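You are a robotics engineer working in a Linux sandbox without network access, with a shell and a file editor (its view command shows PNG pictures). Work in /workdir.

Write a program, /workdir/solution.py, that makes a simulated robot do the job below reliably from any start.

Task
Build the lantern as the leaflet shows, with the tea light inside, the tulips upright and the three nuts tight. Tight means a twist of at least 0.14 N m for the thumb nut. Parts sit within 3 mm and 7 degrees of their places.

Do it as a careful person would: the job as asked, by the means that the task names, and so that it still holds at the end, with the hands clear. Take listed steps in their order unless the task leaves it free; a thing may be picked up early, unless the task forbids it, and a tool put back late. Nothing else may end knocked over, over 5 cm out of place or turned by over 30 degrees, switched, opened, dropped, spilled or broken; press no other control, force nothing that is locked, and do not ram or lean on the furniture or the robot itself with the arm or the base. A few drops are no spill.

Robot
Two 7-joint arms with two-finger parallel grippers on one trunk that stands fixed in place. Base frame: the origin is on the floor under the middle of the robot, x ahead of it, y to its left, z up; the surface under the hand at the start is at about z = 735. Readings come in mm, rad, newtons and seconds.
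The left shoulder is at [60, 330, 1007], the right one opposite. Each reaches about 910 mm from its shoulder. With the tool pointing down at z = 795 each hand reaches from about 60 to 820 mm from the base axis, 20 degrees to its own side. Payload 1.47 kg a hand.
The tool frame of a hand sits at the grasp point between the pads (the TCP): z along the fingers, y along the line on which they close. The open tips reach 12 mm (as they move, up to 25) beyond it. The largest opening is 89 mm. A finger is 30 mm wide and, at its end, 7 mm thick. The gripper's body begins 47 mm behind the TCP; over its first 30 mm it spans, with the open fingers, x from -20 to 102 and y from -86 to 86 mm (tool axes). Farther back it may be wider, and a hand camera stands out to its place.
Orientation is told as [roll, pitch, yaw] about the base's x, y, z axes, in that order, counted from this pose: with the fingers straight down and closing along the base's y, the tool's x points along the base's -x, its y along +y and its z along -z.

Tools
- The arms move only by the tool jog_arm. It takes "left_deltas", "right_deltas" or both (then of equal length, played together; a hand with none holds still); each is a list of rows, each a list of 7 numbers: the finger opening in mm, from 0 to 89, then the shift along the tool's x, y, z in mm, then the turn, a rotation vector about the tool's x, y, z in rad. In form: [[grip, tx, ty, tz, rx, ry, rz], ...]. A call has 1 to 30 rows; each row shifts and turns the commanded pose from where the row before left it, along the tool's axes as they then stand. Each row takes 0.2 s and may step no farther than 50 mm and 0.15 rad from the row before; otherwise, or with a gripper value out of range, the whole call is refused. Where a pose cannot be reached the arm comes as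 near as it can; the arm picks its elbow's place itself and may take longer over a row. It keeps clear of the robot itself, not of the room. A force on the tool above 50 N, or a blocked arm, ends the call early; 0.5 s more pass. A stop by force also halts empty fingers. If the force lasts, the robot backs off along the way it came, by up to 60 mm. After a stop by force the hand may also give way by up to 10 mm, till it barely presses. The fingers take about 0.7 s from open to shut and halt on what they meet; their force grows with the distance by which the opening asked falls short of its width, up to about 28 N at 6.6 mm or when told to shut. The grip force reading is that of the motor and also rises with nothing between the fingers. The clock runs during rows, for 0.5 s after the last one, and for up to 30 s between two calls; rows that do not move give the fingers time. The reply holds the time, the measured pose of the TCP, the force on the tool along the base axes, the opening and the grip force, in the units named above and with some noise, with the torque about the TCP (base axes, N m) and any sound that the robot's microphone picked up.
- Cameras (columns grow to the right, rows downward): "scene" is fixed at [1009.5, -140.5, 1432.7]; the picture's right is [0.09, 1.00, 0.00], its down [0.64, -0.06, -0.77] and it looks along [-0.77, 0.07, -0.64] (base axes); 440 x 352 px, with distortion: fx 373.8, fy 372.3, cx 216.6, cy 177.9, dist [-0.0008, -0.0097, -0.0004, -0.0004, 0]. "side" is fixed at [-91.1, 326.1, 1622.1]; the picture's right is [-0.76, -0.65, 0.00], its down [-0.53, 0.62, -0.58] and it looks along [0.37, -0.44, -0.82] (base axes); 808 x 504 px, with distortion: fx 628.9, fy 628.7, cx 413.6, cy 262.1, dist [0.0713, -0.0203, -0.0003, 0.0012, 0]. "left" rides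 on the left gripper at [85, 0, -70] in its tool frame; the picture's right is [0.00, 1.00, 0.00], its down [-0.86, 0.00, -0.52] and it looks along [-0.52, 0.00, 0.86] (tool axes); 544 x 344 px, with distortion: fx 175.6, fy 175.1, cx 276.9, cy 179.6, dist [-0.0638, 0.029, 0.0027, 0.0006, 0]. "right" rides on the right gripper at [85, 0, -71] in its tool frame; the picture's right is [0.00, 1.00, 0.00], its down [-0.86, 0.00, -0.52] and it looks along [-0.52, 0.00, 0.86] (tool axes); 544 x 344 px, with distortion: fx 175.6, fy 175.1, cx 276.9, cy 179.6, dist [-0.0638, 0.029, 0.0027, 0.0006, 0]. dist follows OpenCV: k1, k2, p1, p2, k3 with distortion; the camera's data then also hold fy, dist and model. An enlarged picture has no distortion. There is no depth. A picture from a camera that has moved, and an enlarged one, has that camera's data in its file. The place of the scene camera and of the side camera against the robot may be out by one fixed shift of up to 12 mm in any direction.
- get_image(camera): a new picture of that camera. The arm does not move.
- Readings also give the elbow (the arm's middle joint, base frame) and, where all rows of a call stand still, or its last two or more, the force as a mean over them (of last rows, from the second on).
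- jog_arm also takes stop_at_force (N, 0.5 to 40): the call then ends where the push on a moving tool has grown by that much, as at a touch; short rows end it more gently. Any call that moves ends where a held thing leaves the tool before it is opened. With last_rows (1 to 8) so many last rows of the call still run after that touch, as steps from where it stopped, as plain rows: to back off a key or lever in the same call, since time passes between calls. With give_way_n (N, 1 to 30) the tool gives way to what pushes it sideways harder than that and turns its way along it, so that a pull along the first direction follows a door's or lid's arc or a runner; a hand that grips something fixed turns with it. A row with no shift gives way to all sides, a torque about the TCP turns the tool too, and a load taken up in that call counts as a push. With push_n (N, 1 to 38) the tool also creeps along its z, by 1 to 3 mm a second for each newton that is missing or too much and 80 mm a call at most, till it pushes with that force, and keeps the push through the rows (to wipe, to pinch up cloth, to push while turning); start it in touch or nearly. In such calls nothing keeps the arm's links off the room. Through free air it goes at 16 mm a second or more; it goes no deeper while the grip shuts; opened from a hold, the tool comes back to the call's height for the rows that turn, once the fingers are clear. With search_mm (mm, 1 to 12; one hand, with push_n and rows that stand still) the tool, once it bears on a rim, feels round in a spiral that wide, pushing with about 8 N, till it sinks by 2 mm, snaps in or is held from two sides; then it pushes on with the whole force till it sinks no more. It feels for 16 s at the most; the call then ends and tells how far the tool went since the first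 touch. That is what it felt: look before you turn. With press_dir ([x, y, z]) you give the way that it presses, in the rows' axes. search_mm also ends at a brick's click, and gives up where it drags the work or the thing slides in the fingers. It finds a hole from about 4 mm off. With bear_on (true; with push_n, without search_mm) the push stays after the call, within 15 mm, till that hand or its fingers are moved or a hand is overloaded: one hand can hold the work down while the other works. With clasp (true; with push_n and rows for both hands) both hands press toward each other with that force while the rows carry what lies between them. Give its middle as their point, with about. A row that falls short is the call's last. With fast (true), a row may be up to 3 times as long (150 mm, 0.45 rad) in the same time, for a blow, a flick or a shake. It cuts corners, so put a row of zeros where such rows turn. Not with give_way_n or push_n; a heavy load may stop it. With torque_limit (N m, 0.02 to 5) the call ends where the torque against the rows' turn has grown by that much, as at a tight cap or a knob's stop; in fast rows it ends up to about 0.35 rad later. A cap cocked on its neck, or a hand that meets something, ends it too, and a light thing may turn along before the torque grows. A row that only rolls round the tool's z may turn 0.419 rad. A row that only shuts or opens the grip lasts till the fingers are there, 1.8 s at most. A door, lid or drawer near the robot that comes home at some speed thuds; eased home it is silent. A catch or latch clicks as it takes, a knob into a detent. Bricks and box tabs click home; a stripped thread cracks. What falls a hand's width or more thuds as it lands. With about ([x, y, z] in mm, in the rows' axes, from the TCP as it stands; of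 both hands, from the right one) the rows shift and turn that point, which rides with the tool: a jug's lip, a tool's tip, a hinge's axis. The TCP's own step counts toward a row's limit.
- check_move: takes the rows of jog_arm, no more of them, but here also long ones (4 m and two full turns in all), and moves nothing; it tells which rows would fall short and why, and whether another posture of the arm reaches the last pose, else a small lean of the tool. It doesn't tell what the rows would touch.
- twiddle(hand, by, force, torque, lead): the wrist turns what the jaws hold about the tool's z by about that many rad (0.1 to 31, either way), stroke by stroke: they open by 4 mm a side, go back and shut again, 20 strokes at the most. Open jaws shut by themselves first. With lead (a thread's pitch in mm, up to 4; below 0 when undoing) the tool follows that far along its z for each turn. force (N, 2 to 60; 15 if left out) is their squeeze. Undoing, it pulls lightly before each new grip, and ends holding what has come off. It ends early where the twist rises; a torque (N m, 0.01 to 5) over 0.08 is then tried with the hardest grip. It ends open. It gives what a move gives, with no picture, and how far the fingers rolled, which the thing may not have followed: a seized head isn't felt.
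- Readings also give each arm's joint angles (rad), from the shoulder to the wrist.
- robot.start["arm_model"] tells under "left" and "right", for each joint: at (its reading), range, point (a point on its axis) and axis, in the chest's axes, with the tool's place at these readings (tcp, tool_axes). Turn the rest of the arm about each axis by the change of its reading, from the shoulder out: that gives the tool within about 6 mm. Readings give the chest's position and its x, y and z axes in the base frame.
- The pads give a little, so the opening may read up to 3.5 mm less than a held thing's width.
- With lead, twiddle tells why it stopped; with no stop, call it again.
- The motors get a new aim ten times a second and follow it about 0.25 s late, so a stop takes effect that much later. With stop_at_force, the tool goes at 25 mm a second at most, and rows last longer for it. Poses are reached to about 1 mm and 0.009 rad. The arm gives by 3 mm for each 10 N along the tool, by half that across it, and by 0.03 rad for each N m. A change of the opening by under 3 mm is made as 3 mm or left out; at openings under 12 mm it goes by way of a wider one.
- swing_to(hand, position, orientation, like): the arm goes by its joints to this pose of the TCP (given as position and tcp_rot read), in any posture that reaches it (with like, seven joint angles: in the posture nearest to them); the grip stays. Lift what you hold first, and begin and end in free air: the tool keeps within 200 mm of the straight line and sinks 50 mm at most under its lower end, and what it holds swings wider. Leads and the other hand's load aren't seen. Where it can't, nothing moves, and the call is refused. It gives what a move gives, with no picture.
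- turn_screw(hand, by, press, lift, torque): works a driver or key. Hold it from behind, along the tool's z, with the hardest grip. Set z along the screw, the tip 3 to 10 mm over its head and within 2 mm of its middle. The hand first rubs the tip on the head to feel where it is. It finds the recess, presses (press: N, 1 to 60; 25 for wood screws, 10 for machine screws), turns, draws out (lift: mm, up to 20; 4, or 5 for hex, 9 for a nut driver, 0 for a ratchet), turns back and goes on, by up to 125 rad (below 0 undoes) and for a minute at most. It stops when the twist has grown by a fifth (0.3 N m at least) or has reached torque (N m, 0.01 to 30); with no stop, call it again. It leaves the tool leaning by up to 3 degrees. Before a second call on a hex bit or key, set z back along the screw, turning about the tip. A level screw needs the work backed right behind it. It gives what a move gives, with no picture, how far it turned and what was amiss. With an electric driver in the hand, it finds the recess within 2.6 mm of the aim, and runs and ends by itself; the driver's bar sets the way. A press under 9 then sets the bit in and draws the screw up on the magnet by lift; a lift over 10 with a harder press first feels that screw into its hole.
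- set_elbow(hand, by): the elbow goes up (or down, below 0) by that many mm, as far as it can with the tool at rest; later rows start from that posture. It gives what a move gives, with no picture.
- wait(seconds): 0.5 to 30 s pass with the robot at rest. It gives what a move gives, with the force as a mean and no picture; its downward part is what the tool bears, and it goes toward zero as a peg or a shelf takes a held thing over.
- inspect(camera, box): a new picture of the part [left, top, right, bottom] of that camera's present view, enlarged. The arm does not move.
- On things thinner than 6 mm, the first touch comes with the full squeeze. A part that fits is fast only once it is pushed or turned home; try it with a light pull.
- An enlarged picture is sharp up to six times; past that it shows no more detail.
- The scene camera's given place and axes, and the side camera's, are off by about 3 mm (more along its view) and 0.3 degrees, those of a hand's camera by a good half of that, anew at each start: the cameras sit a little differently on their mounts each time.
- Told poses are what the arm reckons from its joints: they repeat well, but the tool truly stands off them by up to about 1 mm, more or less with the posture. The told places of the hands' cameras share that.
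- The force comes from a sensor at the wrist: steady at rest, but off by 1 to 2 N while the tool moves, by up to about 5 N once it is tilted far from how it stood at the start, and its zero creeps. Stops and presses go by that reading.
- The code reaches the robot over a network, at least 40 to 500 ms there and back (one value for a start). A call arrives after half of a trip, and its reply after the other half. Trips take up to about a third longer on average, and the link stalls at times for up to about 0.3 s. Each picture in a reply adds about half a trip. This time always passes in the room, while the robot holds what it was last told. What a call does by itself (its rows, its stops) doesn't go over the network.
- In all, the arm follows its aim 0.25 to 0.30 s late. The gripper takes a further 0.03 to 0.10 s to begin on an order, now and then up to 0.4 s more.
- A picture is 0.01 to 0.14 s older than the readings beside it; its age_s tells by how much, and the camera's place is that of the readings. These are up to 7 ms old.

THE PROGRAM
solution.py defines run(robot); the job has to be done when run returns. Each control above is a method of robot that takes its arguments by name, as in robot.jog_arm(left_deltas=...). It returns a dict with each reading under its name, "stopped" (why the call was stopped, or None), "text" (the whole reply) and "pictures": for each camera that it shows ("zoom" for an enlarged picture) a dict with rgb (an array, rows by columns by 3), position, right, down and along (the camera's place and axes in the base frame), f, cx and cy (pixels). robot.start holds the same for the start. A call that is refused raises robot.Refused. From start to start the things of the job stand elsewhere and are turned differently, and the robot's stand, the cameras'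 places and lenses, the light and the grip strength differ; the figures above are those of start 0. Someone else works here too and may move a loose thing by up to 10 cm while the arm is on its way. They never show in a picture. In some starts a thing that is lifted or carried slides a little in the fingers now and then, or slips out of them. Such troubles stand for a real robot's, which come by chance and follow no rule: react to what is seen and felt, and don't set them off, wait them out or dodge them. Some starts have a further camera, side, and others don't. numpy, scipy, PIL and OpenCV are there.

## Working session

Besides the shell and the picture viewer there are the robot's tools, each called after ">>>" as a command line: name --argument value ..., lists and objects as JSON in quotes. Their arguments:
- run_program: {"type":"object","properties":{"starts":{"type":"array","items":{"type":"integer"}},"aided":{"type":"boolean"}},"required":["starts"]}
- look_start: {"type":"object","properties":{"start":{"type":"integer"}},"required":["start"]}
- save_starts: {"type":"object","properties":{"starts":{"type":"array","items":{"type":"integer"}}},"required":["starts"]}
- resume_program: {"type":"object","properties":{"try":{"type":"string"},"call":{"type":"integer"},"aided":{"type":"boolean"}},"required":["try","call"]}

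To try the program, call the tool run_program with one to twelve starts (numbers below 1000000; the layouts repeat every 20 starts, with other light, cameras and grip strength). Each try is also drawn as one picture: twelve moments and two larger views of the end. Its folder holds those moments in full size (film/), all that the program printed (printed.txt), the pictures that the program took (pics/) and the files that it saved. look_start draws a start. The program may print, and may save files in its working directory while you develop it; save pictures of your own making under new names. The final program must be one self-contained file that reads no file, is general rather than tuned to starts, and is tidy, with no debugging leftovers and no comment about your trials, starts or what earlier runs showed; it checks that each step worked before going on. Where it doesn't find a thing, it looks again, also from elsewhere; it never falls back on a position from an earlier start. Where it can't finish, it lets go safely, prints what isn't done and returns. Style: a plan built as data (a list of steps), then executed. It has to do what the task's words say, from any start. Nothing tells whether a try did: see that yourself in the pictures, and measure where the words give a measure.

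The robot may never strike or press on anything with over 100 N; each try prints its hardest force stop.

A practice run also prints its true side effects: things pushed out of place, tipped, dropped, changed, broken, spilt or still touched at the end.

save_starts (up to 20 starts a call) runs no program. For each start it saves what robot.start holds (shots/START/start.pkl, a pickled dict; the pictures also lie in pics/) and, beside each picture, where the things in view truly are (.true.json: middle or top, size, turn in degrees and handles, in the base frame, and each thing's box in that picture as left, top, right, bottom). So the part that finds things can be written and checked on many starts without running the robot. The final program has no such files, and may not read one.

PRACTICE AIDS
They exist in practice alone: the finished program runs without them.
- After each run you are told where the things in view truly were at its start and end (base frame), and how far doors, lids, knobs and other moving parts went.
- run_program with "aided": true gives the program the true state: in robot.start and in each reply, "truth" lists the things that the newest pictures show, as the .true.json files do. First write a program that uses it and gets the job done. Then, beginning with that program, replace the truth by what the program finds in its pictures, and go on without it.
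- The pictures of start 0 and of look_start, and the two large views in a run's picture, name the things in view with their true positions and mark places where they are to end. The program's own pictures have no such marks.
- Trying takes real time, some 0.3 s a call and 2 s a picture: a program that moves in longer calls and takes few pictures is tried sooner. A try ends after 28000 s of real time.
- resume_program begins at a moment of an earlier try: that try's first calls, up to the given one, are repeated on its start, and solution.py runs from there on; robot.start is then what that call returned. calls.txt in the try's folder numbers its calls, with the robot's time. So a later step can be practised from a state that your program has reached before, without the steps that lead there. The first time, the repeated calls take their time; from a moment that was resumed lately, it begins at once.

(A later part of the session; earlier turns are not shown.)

>>> run_program --starts '[2,5,8]' --aided true

```text
start 2: the program ran to its end; ended at 1744 s after 909 calls; force stops 0; side effects: none; picture: runs/015_start2/film.png
truly, at the start (base frame, mm): candle cup middle [216.0, -36.0, 750.0], turned -69.0 degrees; tea light middle [392.0, -126.0, 757.0], turned 142.0 degrees; corner post middle [280.0, 128.0, 789.0], turned -90.0 degrees; corner post middle [300.0, 178.0, 789.0], turned -90.0 degrees; corner post middle [365.0, 128.0, 789.0], turned -90.0 degrees; corner post middle [385.0, 178.0, 789.0], turned -90.0 degrees; corner post middle [450.0, 128.0, 789.0], turned -90.0 degrees; corner post middle [470.0, 178.0, 789.0], turned -90.0 degrees; blue tulip panel middle [286.0, 248.0, 786.0], turned -90.0 degrees; yellow tulip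 panel middle [306.0, 328.0, 786.0], turned -90.0 degrees; blue tulip panel middle [391.0, 328.0, 786.0], turned -90.0 degrees; yellow tulip panel middle [371.0, 248.0, 786.0], turned -90.0 degrees; blue tulip panel middle [456.0, 248.0, 786.0], turned -90.0 degrees; yellow tulip panel middle [476.0, 328.0, 786.0], turned -90.0 degrees; top ring middle [469.0, -269.0, 751.0], turned 90.0 degrees; lantern roof middle [308.0, -436.0, 766.0], turned -121.0 degrees
truly, at the end (base frame, mm): candle cup middle [420.0, -1.0, 805.0], turned -8.0 degrees; tea light middle [420.0, 0.0, 811.0], turned -158.0 degrees; corner post middle [474.0, -32.0, 805.0], turned -90.0 degrees; corner post middle [474.0, 29.0, 805.0], turned -90.0 degrees; corner post middle [366.0, 30.0, 805.0], turned -150.0 degrees; corner post middle [366.0, -33.0, 805.0], turned -89.0 degrees; corner post middle [420.0, 60.0, 805.0], turned -90.0 degrees; corner post middle [420.0, -63.0, 805.0], turned -88.0 degrees; blue tulip panel middle [286.0, 248.0, 786.0], turned -90.0 degrees; yellow tulip panel middle [306.0, 328.0, 786.0], turned -90.0 degrees; blue tulip panel middle [428.0, -98.0, 757.0], turned 97.0 degrees; yellow tulip panel middle [371.0, 248.0, 786.0], turned -90.0 degrees; blue tulip panel middle [366.0, -2.0, 806.0], turned -90.0 degrees; yellow tulip panel middle [476.0, 328.0, 786.0], turned -90.0 degrees; top ring middle [469.0, -269.0, 751.0], turned 90.0 degrees; lantern roof middle [308.0, -437.0, 766.0], turned -121.0 degrees
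find the base and the parts: the arm cannot swing there (it found no way there; nothing moved)
cup on the pedestal: it has been moved
post 2: injected drop
post 2: it is not in its place
post 5: injected drop
post 5: it is not in its place
blue panel 2: injected drop
blue panel 2: it is not in its place
blue panel 2: it is not in its place
blue panel 2: the place is out of reach
blue panel 2: the place is out of reach
blue panel 2: the place is out of reach
blue panel 2: the place is out of reach
blue panel 2: the fingers did not get hold of it
Not done: blue panel 2, blue panel 3, yellow panel 1, yellow panel 2, yellow panel 3, top ring, nut 1 on its rod, nut 2 on its rod, nut 3 on its rod, nut 1 tight, nut 2 tight, nut 3 tight, nut 1 still tight, nut 2 still tight, roof

start 5: the program ran to its end; ended at 4775 s after 2089 calls; force stops 0; side effects: ln pane1 was dropped, not set down; ln post3 was dropped, not set down; ln post2 was dropped, not set down; ln pane0 was dropped, not set down; picture: runs/015_start5/film.png
truly, at the start (base frame, mm): candle cup middle [378.0, -61.0, 753.0], turned -53.0 degrees; tea light middle [391.0, 86.0, 757.0], turned 119.0 degrees; corner post middle [430.0, 178.0, 789.0], turned -90.0 degrees; corner post middle [450.0, 228.0, 789.0], turned -90.0 degrees; corner post middle [515.0, 178.0, 789.0], turned -90.0 degrees; corner post middle [535.0, 228.0, 789.0], turned -90.0 degrees; corner post middle [600.0, 178.0, 789.0], turned -90.0 degrees; corner post middle [620.0, 228.0, 789.0], turned -90.0 degrees; blue tulip panel middle [436.0, 298.0, 786.0], turned -90.0 degrees; yellow tulip panel middle [456.0, 378.0, 786.0], turned -90.0 degrees; blue tulip panel middle [541.0, 378.0, 786.0], turned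 -90.0 degrees; yellow tulip panel middle [521.0, 298.0, 786.0], turned -90.0 degrees; blue tulip panel middle [606.0, 298.0, 786.0], turned -90.0 degrees; yellow tulip panel middle [626.0, 378.0, 786.0], turned -90.0 degrees; top ring middle [580.0, -147.0, 751.0], turned -90.0 degrees; lantern roof middle [555.0, -287.0, 772.0], turned -90.0 degrees
truly, at the end (base frame, mm): candle cup middle [570.0, 48.0, 805.0], turned 36.0 degrees; tea light middle [569.0, 48.0, 811.0], turned 103.0 degrees; corner post middle [624.0, 79.0, 805.0], turned -89.0 degrees; corner post middle [570.0, -13.0, 805.0], turned -149.0 degrees; corner post middle [516.0, 79.0, 805.0], turned -88.0 degrees; corner post middle [624.0, 18.0, 805.0], turned -30.0 degrees; corner post middle [570.0, 111.0, 805.0], turned -29.0 degrees; corner post middle [516.0, 18.0, 805.0], turned -149.0 degrees; blue tulip panel middle [597.0, 96.0, 806.0], turned 150.0 degrees; yellow tulip panel middle [624.0, 49.0, 806.0], turned -90.0 degrees; blue tulip panel middle [597.0, 3.0, 806.0], turned 30.0 degrees; yellow tulip panel middle [544.0, 95.0, 806.0], turned -150.0 degrees; blue tulip panel middle [517.0, 48.0, 806.0], turned -90.0 degrees; yellow tulip panel middle [543.0, 2.0, 806.0], turned -30.0 degrees; top ring middle [570.0, 49.0, 851.0], turned -90.0 degrees; lantern roof middle [555.0, -287.0, 772.0], turned -90.0 degrees
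tea light in the cup: it has been moved
post 2: injected drop
post 2: it is not in its place
post 5: injected drop
post 5: it is not in its place
blue panel 2: injected drop
blue panel 2: it is not in its place
blue panel 3: the fingers did not get hold of it
blue panel 3: the arm cannot swing there (it found no way there; nothing moved)
blue panel 3: the fingers did not get hold of it
blue panel 3: the fingers did not get hold of it
yellow panel 1: it has been moved
yellow panel 3: injected drop
yellow panel 3: it is not in its place
nut 1 on its rod: no nut is to be seen where the fingers can get at it
nut 1 on its rod: no nut is to be seen where the fingers can get at it
nut 1 on its rod: no nut is to be seen where the fingers can get at it
nut 1 on its rod: no nut is to be seen where the fingers can get at it
nut 1 on its rod: no nut is to be seen where the fingers can get at it
nut 1 on its rod: no nut is to be seen where the fingers can get at it
nut 1 on its rod: no nut is to be seen where the fingers can get at it
Not done: nut 1 on its rod, nut 2 on its rod, nut 3 on its rod, nut 1 tight, nut 2 tight, nut 3 tight, nut 1 still tight, nut 2 still tight, roof

start 8: the program ran to its end; ended at 3208 s after 1527 calls; force stops 0; side effects: none; picture: runs/015_start8/film.png
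truly, at the start (base frame, mm): candle cup middle [290.0, -60.0, 753.0], turned -18.0 degrees; tea light middle [298.0, 146.0, 757.0], turned 135.0 degrees; corner post middle [330.0, 228.0, 789.0], turned -90.0 degrees; corner post middle [350.0, 278.0, 789.0], turned -90.0 degrees; corner post middle [415.0, 228.0, 789.0], turned -90.0 degrees; corner post middle [435.0, 278.0, 789.0], turned -90.0 degrees; corner post middle [500.0, 228.0, 789.0], turned -90.0 degrees; corner post middle [520.0, 278.0, 789.0], turned -90.0 degrees; blue tulip panel middle [336.0, 348.0, 786.0], turned -90.0 degrees; yellow tulip panel middle [356.0, 428.0, 786.0], turned -90.0 degrees; blue tulip panel middle [441.0, 428.0, 786.0], turned -90.0 degrees; yellow tulip panel middle [421.0, 348.0, 786.0], turned -90.0 degrees; blue tulip panel middle [506.0, 348.0, 786.0], turned -90.0 degrees; yellow tulip panel middle [526.0, 428.0, 786.0], turned -90.0 degrees; top ring middle [480.0, -97.0, 751.0], turned -90.0 degrees; lantern roof middle [521.0, -314.0, 770.0], turned 126.0 degrees
truly, at the end (base frame, mm): candle cup middle [471.0, 98.0, 805.0], turned -16.0 degrees; tea light middle [470.0, 98.0, 811.0], turned 120.0 degrees; corner post middle [470.0, 36.0, 805.0], turned -90.0 degrees; corner post middle [524.0, 67.0, 805.0], turned -29.0 degrees; corner post middle [523.0, 129.0, 805.0], turned 31.0 degrees; corner post middle [416.0, 129.0, 805.0], turned -89.0 degrees; corner post middle [470.0, 160.0, 805.0], turned -30.0 degrees; corner post middle [416.0, 67.0, 805.0], turned -151.0 degrees; blue tulip panel middle [417.0, 98.0, 806.0], turned -90.0 degrees; yellow tulip panel middle [356.0, 428.0, 786.0], turned -90.0 degrees; blue tulip panel middle [550.0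, 174.0, 748.0], turned 52.0 degrees; yellow tulip panel middle [421.0, 348.0, 786.0], turned -90.0 degrees; blue tulip panel middle [497.0, 51.0, 806.0], turned 30.0 degrees; yellow tulip panel middle [526.0, 428.0, 786.0], turned -90.0 degrees; top ring middle [480.0, -97.0, 751.0], turned -90.0 degrees; lantern roof middle [521.0, -315.0, 770.0], turned 125.0 degrees
post 2: injected drop
post 2: it is not in its place
post 5: injected drop
post 5: it is not in its place
blue panel 2: injected drop
blue panel 2: it is not in its place
blue panel 3: no blue panel is to be seen where the fingers can get at it
blue panel 3: no blue panel is to be seen where the fingers can get at it
blue panel 3: no blue panel is to be seen where the fingers can get at it
blue panel 3: no blue panel is to be seen where the fingers can get at it
blue panel 3: no blue panel is to be seen where the fingers can get at it
blue panel 3: no blue panel is to be seen where the fingers can get at it
blue panel 3: no blue panel is to be seen where the fingers can get at it
Not done: blue panel 3, yellow panel 1, yellow panel 2, yellow panel 3, top ring, nut 1 on its rod, nut 2 on its rod, nut 3 on its rod, nut 1 tight, nut 2 tight, nut 3 tight, nut 1 still tight, nut 2 still tight, roof
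```

```bash
cd /workdir; cat > dev/show.sh <<'E'
#!/bin/bash
# show.sh RUN FROM_PATTERN TO_PATTERN [width]
awk "/== $2/{f=1} /== $3/{f=0} f" /workdir/runs/$1/out.txt | grep -v " stock \| rod " | sed 's/\.0\b//g' | cut -c1-${4:-170}
E
chmod +x dev/show.sh; dev/show.sh 015_start5 "post 2" "post 3"; dev/show.sh 015_start5 "blue panel 2" "yellow panel 2"; dev/show.sh 015_start5 "yellow panel 3" "zzz" | head -42
```

```text
388 == post 2 808
394 measure post 0.57 0.79 <[515.1 178.4 746.5] tilt0.3@144 yaw-179.6> moved [0.2 -0.1 0.2] (true [0.1 -0.5 0.5] 0)
399 last look 0.64 [-0.2 -0.3 -0] left <[514.9 178.5 817.5] yaw90 lean-0/-0> hold 0 38.90 cost 0.38
401 grip 18.80 [0.4 0.4 0.8] [0.4 0.3 -0.2]
404 INJECTED DROP 0.24 <[515 154.4 973.6] yaw90 lean0/-0>
404 TROUBLE injected drop None <[515 154.4 973.6] yaw90 lean0/-0>
414 check post 0.15 0.07 0.00 [-0.2 -0.6 -0.9] [0.1 -0.1 2.1] 
414 TROUBLE it is not in its place None <[420.9 83.2 920.3] yaw210 lean0/0>
418 == post 2 855
455 measure post 0.51 0.79 <[514.5 178.8 746.2] tilt0.3@-30 yaw9.9> moved [0.2 -0.1 -0.3] (true [0.3 -0.7 0.8] 0)
460 last look 0.66 [0.5 -0.5 -0] left <[514.7 178.7 817.2] yaw160 lean0/-0> hold 0 38.90 cost 0.40
462 grip 18.80 [0.2 0 0.6] [0.1 -0.4 -0.3]
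467 in hand 0.64 [-0.4 -0.4 0.5] [0 -0.3 0.5] 18.80 (true [0.7 -0.4 0.7] 0)
471 lower True [0 0.1 0] [0.3 0.5 0.4]
481 check post 0.73 0.65 0.91 [0.7 -0 0.1] [-0 0 -0.3] (true [1 -0.7 1.3] 0)
741 == blue panel 2 1560
747 measure blue panel 0.59 0.75 <[433.3 298.8 745.6] tilt3.2@3 yaw90> moved [1 0.6 2.4] (true [-0.4 -1 1] 2)
752 last look 0.23 [-0.5 -0.1 -0] left <[436.4 299 813] yaw90 lean-0/0> hold 0 22.00 cost 2.36
754 grip 2.00 [-1.3 0 1] [0.5 -0.6 0]
757 !! heard thud
757 INJECTED DROP 0.20 <[468.1 241.5 969] yaw78 lean-0/0>
757 TROUBLE injected drop None <[468.1 241.5 969] yaw78 lean-0/0>
767 check blue panel 0.15 0.07 0.00 [-0.5 0.1 5.6] [-0 -0 -0.5] 
767 TROUBLE it is not in its place None <[637.9 59.3 920.8] yaw90 lean-0/0>
771 == blue panel 2 1605
808 measure blue panel 0.58 0.74 <[537 378.2 746] tilt4.2@-0 yaw90.1> moved [0.2 -0.3 2.3] (true [-0.1 -0.2 0.7] 2)
813 last look 0.24 [0.1 -0.8 -0] left <[541.1 378.2 813.3] yaw90 lean-0/-0> hold 0 22.00 cost 2.57
815 grip 2.00 [-1.8 0.5 1.1] [0.4 -0.1 1.2]
820 in hand 0.68 [0.6 -0.6 -0.1] [-0.1 -0.1 -0.1] 2.00 (true [0.2 0.1 1.5] 0)
824 lower True [0.4 -0.3 0.4] [0.1 0.7 1.1]
834 check blue panel 0.91 0.83 0.82 [0.6 0.5 0.4] [0 -0 -0.3] (true [0.4 -0.2 1.3] 0)
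834 == blue panel 3 1759
840 measure blue panel 0.53 0.99 <[426.4 298.8 747.3] tilt90.1@180 yaw89.8> moved [1.8 -0 -1.6] (true [0.1 0.1 1.5] 90)
845 last look 0.56 [0.5 0.2 -0.2] left <[386.4 298.9 767.8] yaw180 lean-0/-0> hold 5 71.00 cost 19.43
847 floor <[386.2 298.6 765.5] yaw180 lean0/0> [0.6 0.3 1.4]
848 grip 0.00 [0.7 0.6 1.4] [0.2 0.1 5.8]
848 TROUBLE the fingers did not get hold of it None <[386.1 299 773.6] yaw180 lean0/0>
853 == blue panel 3 1814
893 measure blue panel 0.58 0.97 <[425.5 301.9 748.2] tilt90@179 yaw-90.7> moved [1 0.9 -1.8] (true [0 -1.3 1.5] 90)
898 last look 0.54 [0.5 -0.7 -0] left <[356.5 302.7 765.8] yaw179 lean-30/0> hold 6 71.00 cost 19.84
900 grip 51.10 [0.2 0.8 1] [-0.1 0.4 0.1]
903 REFUSED swing_to it found no way there; nothing moved
903 TROUBLE the arm cannot swing there (it found no way there; nothing moved) None <[356.4 303.3 922.4] yaw179 lean-30/0>
908 rest <[425.5 301.9 746.5] tilt90@179 yaw89.3> tool <[356.6 302.6 765.8] yaw180 lean-30/0> 0.24
915 == blue panel 3 1978
952 measure blue panel 0.53 0.97 <[425.1 301 747.8] tilt90.6@178 yaw-91.7> moved [1.8 0 -1.6] (true [0.4 -0.2 1.5] 90)
957 last look 0.61 [-0.2 0.1 -0.1] left <[385.1 302.2 767.8] yaw178 lean-0/-0> hold 5 71.00 cost 22.43
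959 floor <[385 302.4 765.5] yaw178 lean-0/0> [0.2 0.6 1.3]
960 grip 0.00 [0.5 1.2 0.9] [0.2 0 5.8]
960 TROUBLE the fingers did not get hold of it stopped in row 1 (left hand): the held thing left the tool; the commanded pose is now the measured one <[384.9 302.3 773.6]
965 == blue panel 3 2111
1002 measure blue panel 0.58 0.98 <[424.7 302.2 747] tilt90.1@179 yaw88.6> moved [0.6 0.2 -0.9] (true [-0.2 -0.2 1.5] 90)
1007 last look 0.62 [-0.6 -0.1 -0] left <[384.7 303.2 767.8] yaw179 lean-0/-0> hold 5 71.00 cost 22.80
1009 floor <[385.5 303.6 765.7] yaw179 lean-0/0> [0.1 0.7 0.8]
1010 grip 0.00 [-0.5 1 2.9] [-0.3 -0.3 5.5]
1010 TROUBLE the fingers did not get hold of it None <[385 302.9 773.3] yaw179 lean-0/-0>
1015 == blue panel 3 2263
1052 measure blue panel 0.58 0.97 <[425.5 311.7 747.4] tilt90.1@178 yaw88> moved [1.2 0.2 -2.1] (true [-0 -0.1 1.5] 90)
1057 last look 0.50 [0.1 -0.2 -0] left <[362.7 313.9 772.3] yaw178 lean-30/-0> hold 2 71.00 cost 20.80
1059 grip 50.80 [0.3 0.9 0.4] [0.3 -0 -0.3]
1064 rest <[426.6 -58.7 832.5] yaw270 lean-0/-0> tool <[401.2 -59.2 771.4] yaw180 lean60/0> 2.30
1074 measure blue panel 0.68 0.88 <[509.8 -56 746.6] tilt89.4@-180 yaw-89.9> moved [43.6 2.6 -46.5] (true [-0.3 -0.9 1.5] 90)
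1080 measure blue panel 0.57 0.95 <[509.9 -56.2 746.4] tilt89@-180 yaw90.1> moved [0.1 -0.1 0] (true [-0.4 -0.7 1.5] 90)
1085 last look 0.71 [0.8 0.1 -0.2] left <[435.8 -56.4 769.7] yaw180 lean60/-0> hold 2 71.00 cost 11.50
1087 floor <[435.7 -56.2 769.3] yaw180 lean60/-0> [0.1 1.1 1.5]
1088 grip 50.80 [0 0.8 1.1] [-1.9 -0.5 0.4]
1093 in hand 0.81 [0.6 0.9 2.6] [-0.1 0.1 0.4] 50.80 (true [-0.2 -0.9 -0.7] 0)
1096 lower True [0.1 0.1 31.9] [-0.1 1 1.3]
1098 in hand 0.80 [0.2 0.2 -0.3] [-0.1 0 -0] 50.80 (true [-0.8 -2.2 1.4] 1)
1099 search stopped in row 8 (left hand): it sank and bears again, or is held from two sides; the commanded pose is now the measured one [-1.5 2.7 -9.6] [-0.6 0.3 1.7]
1100 lower False [-0.4 2.9 -3.4] [-0.2 0.8 0.1]
1109 check blue panel 0.92 0.84 0.86 [0.6 0.2 0.3] [0.2 0 0.8] (true [-0.5 0.8 1.3] 0)
1109 == yellow panel 1 2500
1115 measure yellow panel 0.53 0.96 <[519 298.3 745.8] tilt3.2@5 yaw90.1> moved [1.4 0 -2.6] (true [-0 -0.5 0.8] 2)
1120 last look 0.20 [-0.3 -1.1 -0] left <[522 298.5 813.2] yaw90 lean-0/0> hold 0 22.00 cost 1.67
1120 TROUBLE it has been moved None <[522.1 298.5 867.8] yaw90 lean-0/-0>
1125 == yellow panel 1 2526
1162 measure yellow panel 0.51 0.94 <[518.5 298.1 746.2] tilt3.3@4 yaw90.1> moved [-0.9 -0.3 2.7] (true [0.4 -0.4 0.3] 2)
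1167 last look 0.37 [-0.3 1 -0] left <[521.6 298.4 813.6] yaw270 lean0/-0> hold 0 22.00 cost 2.53
1169 grip 2.00 [-2.5 0.5 1.2] [-0.4 0.6 0.5]
1174 in hand 0.81 [-0 0 0.1] [-0.4 0.4 -0.3] 2.00 (true [-0 -0.2 1.6] 0)
1178 lower True [0.8 -0.3 -0.2] [0.4 0.6 0.5]
1188 check yellow panel 0.74 0.66 0.96 [0.5 -0.1 0.2] [0 0.1 0.2] (true [1.2 -0.2 1.3] 0)
1220 == yellow panel 3 2727
1226 measure yellow panel 0.51 0.93 <[452 378.5 745.9] tilt4.7@1 yaw90.1> moved [-1.6 0.4 0.9] (true [0.5 -0.6 0.8] 3)
1231 last look 0.39 [-0.2 -1.3 -0] left <[456.5 378.6 813.2] yaw90 lean-0/0> hold 0 22.00 cost 2.03
1233 grip 2.00 [-2.2 0.7 0.7] [0.1 -0.4 -0.1]
1236 !! heard thud
1236 INJECTED DROP 0.32 <[510.7 272.2 968.8] yaw90 lean-0/0>
1236 TROUBLE injected drop None <[510.7 272.2 968.8] yaw90 lean-0/0>
1246 check yellow panel 0.20 0.12 0.28 [-0.1 0.6 1] [0.1 -0 -0.1] 
1246 TROUBLE it is not in its place None <[595.2 113.2 920.2] yaw150 lean-0/0>
1250 == yellow panel 3 2773
1290 measure yellow panel 0.71 1.00 <[494.2 316.4 771] tilt106.4@-15 yaw-103.8> moved [0 0.2 -0.7] (true [0.2 -0.6 1.1] 106)
1295 last look 0.91 [-0.3 0.1 -0.3] left <[502.4 315.6 787] yaw166 lean-1/4> hold 3 71.00 cost 1.79
1297 grip 51.10 [0.3 0.9 0.5] [-0.6 0.4 -0.1]
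1302 rest <[426.6 -20.6 766.9] tilt105@-90 yaw-0> tool <[427.2 -29 782.7] yaw90 lean0/0> -0.38
1312 measure yellow panel 0.61 0.99 <[426.2 -18.6 748.2] tilt90.9@-90 yaw-0.1> moved [-0.5 0.6 -10.2] (true [-0.1 0.1 1.5] 90)
1318 last look 0.78 [0.3 1.5 0.1] right <[426 -92.7 769.7] yaw270 lean60/-0> hold 2 71.00 cost 11.55
1320 floor <[426.2 -92.5 768.9] yaw270 lean60/-0> [0 -0.1 -1.1]
1321 grip 50.80 [1.1 -0.8 1.5] [-0.9 -0.6 0.4]
1326 in hand 0.73 [0.9 -0.3 1.5] [0.4 0.1 -1.1] 50.80 (true [-1.5 -0 -1] 1)
1329 lower False [0.2 0.3 -3.8] [0.3 -0.5 -2]
1338 check yellow panel 0.68 0.60 0.96 [-0.3 0.7 1.3] [0 -0 -0.3] (true [-0.1 0.1 1.5] 1)
1338 == top ring 2985
1344 measure ring 0.84 0.99 <[580.2 -146.1 746.7] tilt0.3@3 yaw30> moved [-0 -0.4 0.3] (true [-0.3 -0.9 0.2] 0)
1349 last look 0.81 [0.2 -0.1 -0.3] right <[528.3 -146.1 773] yaw270 lean0/-0> hold 1 48.00 cost 1.16
1351 grip 27.60 [0.1 -0.3 -0.9] [-0.1 -0.3 0.1]
1356 in hand 0.82 [-0.2 0.4 0.6] [0.3 -0.2 0.1] 27.60 (true [0.4 -0.6 -0.2] 0)
1359 lower True [0.2 0.1 0.6] [-0.3 -0.6 -2.9]
1368 check ring 0.71 0.63 0.99 [0.1 0.5 1.1] [-0.2 0.2 -0.2] (true [-0.4 0.1 1.5] 0)
1374 measure nut 0.27 0.99 <[561.7 -279.2 778] tilt86.2@-135 yaw-45> moved [6.4 1.3 26.3] 
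1414 measure nut 0.22 0.99 <[561.4 -288.9 774.8] tilt51@129 yaw-89.2> moved [1.3 6.1 21] 
1453 measure nut 0.40 0.17 <[552.5 9.1 830.4] tilt72.5@60 yaw-17.9> moved [-3.4 -7.5 34.6] 
1453 TROUBLE no nut is to be seen where the fingers can get at it None <[466.1 16.1 920] yaw150 lean0/0>
1498 measure nut 0.23 0.99 <[559.1 -285.7 771.2] tilt17.5@140 yaw133.5> moved [-0.9 -1.4 3.9] 
1565 TROUBLE no nut is to be seen where the fingers can get at it None <[670.1 337.4 944.9] yaw180 lean-0/0>
1607 measure nut 0.23 0.98 <[558.5 -286.3 768] tilt20.2@125 yaw80.1> moved [2.5 -1.4 2.1] 
1646 measure nut 0.43 0.28 <[550.5 -5.2 776.3] tilt80.1@60 yaw-28.6> moved [8 -20.2 7.4] 
1680 TROUBLE no nut is to be seen where the fingers can get at it None <[676.6 312 945.1] yaw180 lean0/-0>
1780 TROUBLE no nut is to be seen where the fingers can get at it None <[700.4 301.5 945.3] yaw180 lean0/0>
1880 TROUBLE no nut is to be seen where the fingers can get at it None <[723.4 313.3 945.5] yaw180 lean-0/0>
1980 TROUBLE no nut is to be seen where the fingers can get at it None <[728.5 337.8 945.7] yaw180 lean0/0>
2084 measure nut 0.27 0.99 <[554.2 -285.2 768.3] tilt14.3@57 yaw149.7> moved [-2.7 5.1 1.2] 
2084 TROUBLE no nut is to be seen where the fingers can get at it None <[466.3 -346.4 920.2] yaw180 lean0/-0>
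```

```bash
cd /workdir; ls; wc -l src/*
```

```text
dev
pics
runs
shots
solution.py
src
start0
  112 src/00_head.py
  103 src/10_parts.py
  205 src/15_kinds.py
  330 src/20_vision.py
  218 src/25_bench.py
  213 src/30_hand.py
  160 src/40_moves.py
  180 src/45_crew.py
  205 src/50_build.py
   52 src/60_plan.py
 1778 total
```

```bash
cd /workdir; cat src/00_head.py src/10_parts.py src/15_kinds.py
```

```text
"""Builds the tulip lantern of the leaflet with a two-armed robot.

Parts are found by colour, measured by fitting their edges in the hand
cameras' pictures, and set in place by touch.  Lengths are in mm, poses are
4 x 4 matrices in the base frame, and a part's frame sits under its middle.
"""
from collections.abc import Callable
from contextlib import contextmanager, suppress
from copy import copy
from dataclasses import dataclass, replace
from functools import cache, cached_property
from itertools import dropwhile, product

import cv2
import numpy as np
from numpy.lib.stride_tricks import sliding_window_view
from scipy.ndimage import gaussian_filter1d
from scipy.optimize import least_squares
from scipy.spatial import ConvexHull, Delaunay
from scipy.spatial.transform import Rotation
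from scipy.stats.qmc import Halton


class Trouble(Exception):
    """An attempt went wrong; the step may be tried again."""


class OutOfReach(Trouble):
    """The arm cannot go there, and has not moved."""


# ---------------------------------------------------------------- geometry

X, Y, Z = np.eye(3)
STILL = np.eye(4)
FINGERS_DOWN = np.diag([-1.0, 1.0, -1.0, 1.0])


def unit(v):
    return v / np.maximum(np.linalg.norm(v, axis=-1, keepdims=True), 1e-9)


def shift(*v):
    pose = STILL.copy()
    pose[:3, 3] = np.hstack(v) if len(v) > 1 else v[0]
    return pose


def twist(vector):
    pose = STILL.copy()
    pose[:3, :3] = cv2.Rodrigues(np.asarray(vector, float))[0]
    return pose


def turn(axis, degrees):
    return twist(unit(np.asarray(axis, float)) * np.radians(degrees))


def attitude(pose):
    return shift(-pose[:3, 3]) @ pose


def inverse(pose):
    return np.linalg.inv(pose)


def apply(pose, points):
    return np.asarray(points, float) @ pose[:3, :3].T + pose[:3, 3]


def raised(pose, height):
    return shift(0, 0, height) @ pose


def about(point, rotation):
    return shift(point) @ rotation @ shift(-np.asarray(point, float))


def rotation_vector(pose):
    return Rotation.from_matrix(pose[:3, :3]).as_rotvec()


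def distance(a, b):
    return float(np.linalg.norm(np.asarray(a, float) - b))


def angle(a, b):
    return float(np.degrees(np.arccos(np.clip(unit(a) @ unit(b), -1, 1))))


def heading(v):
    return float(np.degrees(np.arctan2(v[1], v[0])))


def direction(degrees):
    return turn(Z, degrees)[:3, 0]


def wrap(degrees, period=360):
    return (degrees + period / 2) % period - period / 2


def align(a, b):
    """The shortest rotation that takes direction a to direction b."""
    return turn(np.cross(a, b) + 1e-8 * X, angle(a, b))


def pointing(yaw, lean=0.0):
    """Tool attitude with the fingers down; a positive lean lifts the camera."""
    return turn(Z, yaw) @ turn(Y, lean) @ FINGERS_DOWN


# ------------------------------------------------------- the robot's sizes

WIDE_OPEN = 89.0
PAD = 15.0
WRIST = 247.0
ELBOW_TUCK = 25.0
EDGE_CONTRAST = 2.0
FIT_NOISE = 0.03
FIXED = 0.01


def fingertip(opening):
    """How far the finger tips reach beyond the TCP; they swing on 55 mm links."""
    return np.sqrt(55.0 ** 2 - (opening / 2 - 8.5) ** 2) - 30.0


@cache
def gripper_boxes(opening):
    """Boxes (low, high) in the tool's frame: fingers, body and, last, the camera."""
    pad, tip = opening / 2, fingertip(opening)
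    finger = [((-PAD, pad, tip - 6), (PAD, pad + 7, tip)),
              ((-16, pad, tip - 22), (16, pad + 10, tip - 6)),
              ((-16, pad, tip - 42), (16, pad + 17, tip - 22)),
              ((-13, pad + 4, -47), (13, pad + 42, tip - 42))]
    boxes = [np.sort(np.array(box, float) * [1, side, 1], 0) for box in finger for side in (1, -1)]
    return boxes + [np.array([(-22.0, -60, -77), (22, 60, -47)]),
                    np.array([(-60.0, -70, -220), (45, 70, -77)]),
                    np.array([(20.0, -25, -130), (104, 25, -47)])]


@cache
def gripper_points(opening):
    lattice = np.array(list(product(np.linspace(0, 1, 9), (0, 1), np.linspace(0, 1, 4))))
    return np.vstack([low + lattice * (high - low) for low, high in gripper_boxes(opening)])


def clearance(tool, opening, points):
    """The least gap between the points and the gripper on its way in along its z."""
    points = apply(inverse(tool), points)
    gaps = [np.maximum(np.maximum(low - 200 * Z - points, points - high), 0)
            for low, high in gripper_boxes(opening)]
    return float(np.linalg.norm(gaps, axis=2).min(initial=99.0))


# ------------------------------------------------------------ edge models

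def polygon(sides, first=0.0):
    return np.array([direction(first + 360 * k / sides)[:2] for k in range(sides)])


def rectangle(length, width):
    return np.array([(1, -1), (1, 1), (-1, 1), (-1, -1)]) * [length / 2, width / 2]


CIRCLE, HEXAGON = polygon(40), polygon(6)


def lathe(profile, section=CIRCLE):
    """Edge samples of a body whose section is scaled along a (scale, z) profile.

    The profile has the body on its left, and its two ends only give the faces
    next to the first and last rim.  A row holds a point, its piece of edge,
    the normals of the faces that meet there, and 1 if they meet sharply.
    """
    rims = np.array([[(*(scale * corner), z) for corner in section] for scale, z in profile])
    sides = np.pad(np.roll(section, -1, 0) - section, [(0, 0), (0, 1)])
    faces = unit(np.cross(sides, np.diff(rims, axis=0)))
    lines = [(rims[k, j - 1], rims[k, j], faces[k - 1, j - 1], faces[k, j - 1])
             for k in range(1, len(rims) - 1) for j in range(len(section))]
    lines += [(rims[k, j], rims[k + 1, j], faces[k, j - 1], faces[k, j])
              for k in range(1, len(rims) - 2) for j in range(len(section))]
    rows = []
    for a, b, first, second in lines:
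        count = int(np.ceil(distance(a, b) / 2.0)) if first @ second < 0.99999 else 0
        rows += [np.r_[a + (b - a) * (k + 0.5) / count, (b - a) / count, first, second,
                       first @ second < 0.9] for k in range(count)]
    return np.array(rows)


def rim(scale, z, section=CIRCLE):
    """The outline of a face that looks up, or of a hole in it."""
    edges = lathe([(scale, z - 1), (scale, z), (0, z)], section)
    edges[:, 6:9] = Z
    return edges


def block(scale, low, high, section=CIRCLE):
    return lathe([(0, low), (scale, low), (scale, high), (0, high)], section)


def placed(pose, edges):
    vectors = edges[:, 3:12].reshape(-1, 3, 3) @ pose[:3, :3].T
    return np.hstack([apply(pose, edges[:, :3]), vectors.reshape(-1, 9), edges[:, 12:]])


def around(edges, radius, angles=range(0, 360, 60)):
    return np.vstack([placed(turn(Z, a) @ shift(radius, 0, 0), edges) for a in angles])


def both_ends(edges, height):
    return np.vstack([edges, placed(about([0, 0, height / 2], turn(X, 180)), edges)])


# --------------------------------------------------------------- the parts

@dataclass(frozen=True, eq=False)
class Hold:
    """A place to pinch a part: the pads close on the frame's origin, along its y."""

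    frame: np.ndarray
    width: float
    overlap: float           # how far the finger tips reach past the origin
    leans: tuple = (0,)      # how the fingers may lean, in degrees, while they fit the part
    short: tuple = (0,)      # how far above its seat the part may be left to slide home

    @property
    def release(self):
        return min(self.width + RELEASE_ROOM, WIDE_OPEN)

    @cache
    def tool(self, lean=0):
        """The tool's pose in the part's frame."""
        return self.frame @ pointing(0, lean) @ shift(0, 0, self.overlap - fingertip(self.width))


@dataclass(frozen=True, eq=False)
class Kind:
    """A sort of part: how it looks, how it may lie and where the fingers take it."""

    name: str
    colour: str
    edges: np.ndarray
    attitudes: list
    holds: list
    period: float = 0        # the turn that leaves it looking the same; 0 if it is round
    steady: float = 0        # the tilt from which it falls back on its foot
    reversible: bool = False
    sheet: bool = False
    holder: np.ndarray = None

    @cached_property
    def height(self):
        return float(self.edges[:, 2].max())

    @cached_property
    def middle(self):
        return Z * self.height / 2

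    @cached_property
    def radius(self):
        return float(np.linalg.norm(self.edges[:, :2], axis=1).max())

    @cached_property
    def size(self):
        return float(np.linalg.norm(self.edges[:, :3] - self.middle, axis=1).max())

    @cached_property
    def spins(self):
        return turned(360, self.period or 15)

    @cached_property
    def flip(self):
        return about(self.middle, turn(Y, 180))

    @cached_property
    def bite(self):
        """How far it can slide in the usual hold before it is lost."""
        return self.height - self.holds[0].frame[2, 3] + self.holds[0].overlap

    @cached_property
    def points(self):
        return self.edges[::1 + len(self.edges) // 150, :3]

    @cached_property
    def shell(self):
        """Points round what shows its colour; the tea light's side is a mirror."""
        return self.edges[:, :3] if self.colour != "white" else block(19, 18, 19)[:, :3]

    @cached_property
    def body(self):
        """Points spread evenly inside the shell."""
        points = self.shell.min(0) + Halton(3, scramble=False).random(600) * np.ptp(self.shell, 0)
        return points[Delaunay(self.shell).find_simplex(points) >= 0][:80]

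    def contains(self, point):
        """Whether a point of its own frame lies in it or within 5 mm of it."""
        faces = ConvexHull(self.points).equations
        return bool(np.all(faces[:, :3] @ point + faces[:, 3] < 5))

    @cached_property
    def marks(self):
        """The edges that tell how far it has slid; a sheet is seen edge on, so its corners do."""
        if not self.sheet:
            return self.edges
        corners = self.edges[abs(self.edges[:, 4]) > 1]
        spread = [placed(shift(0, y, 0), corners) for y in np.linspace(-0.4, 0.4, 9)]
        return np.vstack([self.edges[::12], *spread])


@dataclass(eq=False)
class Part:
    kind: Kind
    pose: np.ndarray
    merit: float = 1.0

    @property
    def middle(self):
        return apply(self.pose, self.kind.middle)

    @property
    def points(self):
        return apply(self.pose, self.kind.points)

    @property
    def upright(self):
        return angle(self.pose[:3, 2], Z) < 5

    @property
    def holder(self):
        """Points on the pin or the stand that keeps it upright."""
        held = self.upright and self.kind.holder is not None
        return apply(self.pose, self.kind.holder[::3, :3]) if held else np.zeros((0, 3))

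    @property
    def likes(self):
        """All the poses that leave it looking as it lies."""
        ends = UPRIGHT + [self.kind.flip] * self.kind.reversible
        return [self.pose @ end @ spin for end in ends for spin in self.kind.spins]


def turned(period, step):
    return [turn(Z, yaw) for yaw in range(0, period, step)]


def tilted(tilts, period=360, step=18):
    return [yaw @ turn(X, tilt) for tilt in tilts for yaw in turned(period, step)]


def rod_tip(flat, chamfer):
    return lathe([(2.5, -9), (2.5, -8), (2.5, -chamfer), (flat, 0), (0, 0)], polygon(24))


def rod_top(index):
    """In the lantern's frame, the even rods are the long, threaded ones."""
    return ROD_CIRCLE * direction(60 * index) + Z * (SHORT_ROD if index % 2 else LONG_ROD)


ROD_CIRCLE, SHORT_ROD, LONG_ROD = 62.0, 105.8, 120.0
PLATE, LEDGE, PEDESTAL, POST_TOP, RING_TOP = 16.0, 19.5, 52.0, 100.0, 108.0
TIPS = rod_tip(1.5, 1.5), rod_tip(1.0, 1.8)
BASE = np.vstack([block(78.4, 3, PLATE, HEXAGON), block(27.6, 48, 54),
                  around(block(2.5, PLATE, LONG_ROD, polygon(16)), ROD_CIRCLE, (0, 120, 240)),
                  around(block(2.5, PLATE, SHORT_ROD, polygon(16)), ROD_CIRCLE, (60, 180, 300))])
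BASE_AND_JIG = np.vstack([BASE[::5], rim(90, 8, HEXAGON)[::3]])[:, :3]

UPRIGHT, LYING = [STILL], tilted([90], 180, 10)
POST_END = np.vstack([around(rim(2.95, 84, polygon(3, 180)), 7.97),
                      rim(5.22, 84, polygon(12)), rim(3.02, 84, polygon(12))])
POST_SIDES = lathe([(9.78, -1), (9.78, 0), (9.78, 84), (9.78, 85)], polygon(12, 15))

POST_EDGES = np.vstack([POST_SIDES[abs(POST_SIDES[:, 5]) < 0.1], POST_SIDES[::8],
                        both_ends(POST_END, 84)])

POST = Kind(
    "post", "brass", POST_EDGES, turned(60, 10) + LYING,
    [Hold(shift(0, 0, z) @ turn(Z, yaw), 18.9, 14, (0, 15) if z > 50 else ())
     for z, yaw in [(60, 30), (72, 30), (66, 0), (42, 30), (42, 0)]],
    period=60, steady=3, reversible=True, holder=block(2.6, 0, 15, polygon(4)))
BLUE_PANEL = Kind(
    "blue panel", "blue", block(1, 0, 79, rectangle(51, 2)), turned(180, 10) + LYING,
    [Hold(shift(0, 0, 55), 2, 12, (0, 15)),
     Hold(shift(0, 0, 64), 2, 8, (15, 30, 45, 60), (20, 30, 40)),
     Hold(shift(0, 0, 62) @ turn(Z, 90), 51, 4, (30, 45, 60), (32, 40, 48, 56)),
     *[Hold(shift(0, 0, z) @ turn(Z, 90), 51, 4, ()) for z in (8, 24, 40, 72)],
     *[Hold(shift(x, 0, 39.5) @ turn(X, 90) @ face, 79, 4, ())
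       for x in (0, 18) for face in turned(360, 180)],
     *[Hold(shift(x, 0, z), 2, 5, ()) for x in (-18, 0, 18) for z in (7, 40, 72)]],
    period=180, steady=60, sheet=True, holder=block(1, 0, 13.5, rectangle(62, 13)))
YELLOW_PANEL = replace(BLUE_PANEL, name="yellow panel", colour="brass")
CUP = Kind(
    "cup", "brass",
    lathe([(0, 0), (21.8, 0), (22.9, 1.1), (22.9, 12), (21.1, 12), (20.1, 10.5), (20.1, 0)]),
    UPRIGHT + tilted([12, 22, 32]) + [turn(X, 180)], [Hold(shift(0, 0, 8), 45.8, 4)], steady=45)
TEA_LIGHT = Kind(
    "tea light", "white", np.vstack([rim(19.1, 19.2, polygon(120)), block(19.1, 0, 19.2)[::7]]),
    UPRIGHT + tilted([25]), [Hold(shift(0, 0, 14), 38, 2.5)], steady=45)
RING = Kind(
    "ring", "dark",
    np.vstack([lathe([(43.8, 0), (76.1, 0), (76.1, 8), (43.8, 8), (43.8, 0), (76.1, 0)], HEXAGON),
               both_ends(around(rim(3.05, 8), ROD_CIRCLE), 8)]),
    turned(60, 3), [Hold(shift(0, 52, 5) @ face, 28, 3.5) for face in turned(360, 180)],
    period=60, steady=45, reversible=True)
NUT = Kind(
    "nut", "brass", np.vstack([block(10.1, 0, 12), both_ends(rim(2.7, 12), 12)]),
    UPRIGHT + tilted([30, 60], 360, 30) + LYING,
    [Hold(shift(0, 0, 6), 20, 3, (0, 15, 30)), Hold(shift(0, 0, 6) @ turn(X, 90), 12, 3, ())],
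    steady=35, reversible=True)
ROOF = Kind(
    "roof", "blue", np.vstack([rim(47.1, 8.5), rim(15.1, 48.2), block(36, 0, 6)[:120:20]]),
    UPRIGHT + tilted([8, 16]), [Hold(shift(0, 0, 47), 30, 10, (0, 15))], steady=30)

KINDS = {CUP: 1, TEA_LIGHT: 1, POST: 6, BLUE_PANEL: 3, YELLOW_PANEL: 3, RING: 1, NUT: 3, ROOF: 1}

TABLE, BOARD_THICKNESS, TABLE_MARGIN = 735.0, 12.0, 150.0
BOARD_GREEN = np.array([72.0, 92.0, 76.0])
CRUISE, CARRY = 55.0, 30.0
```

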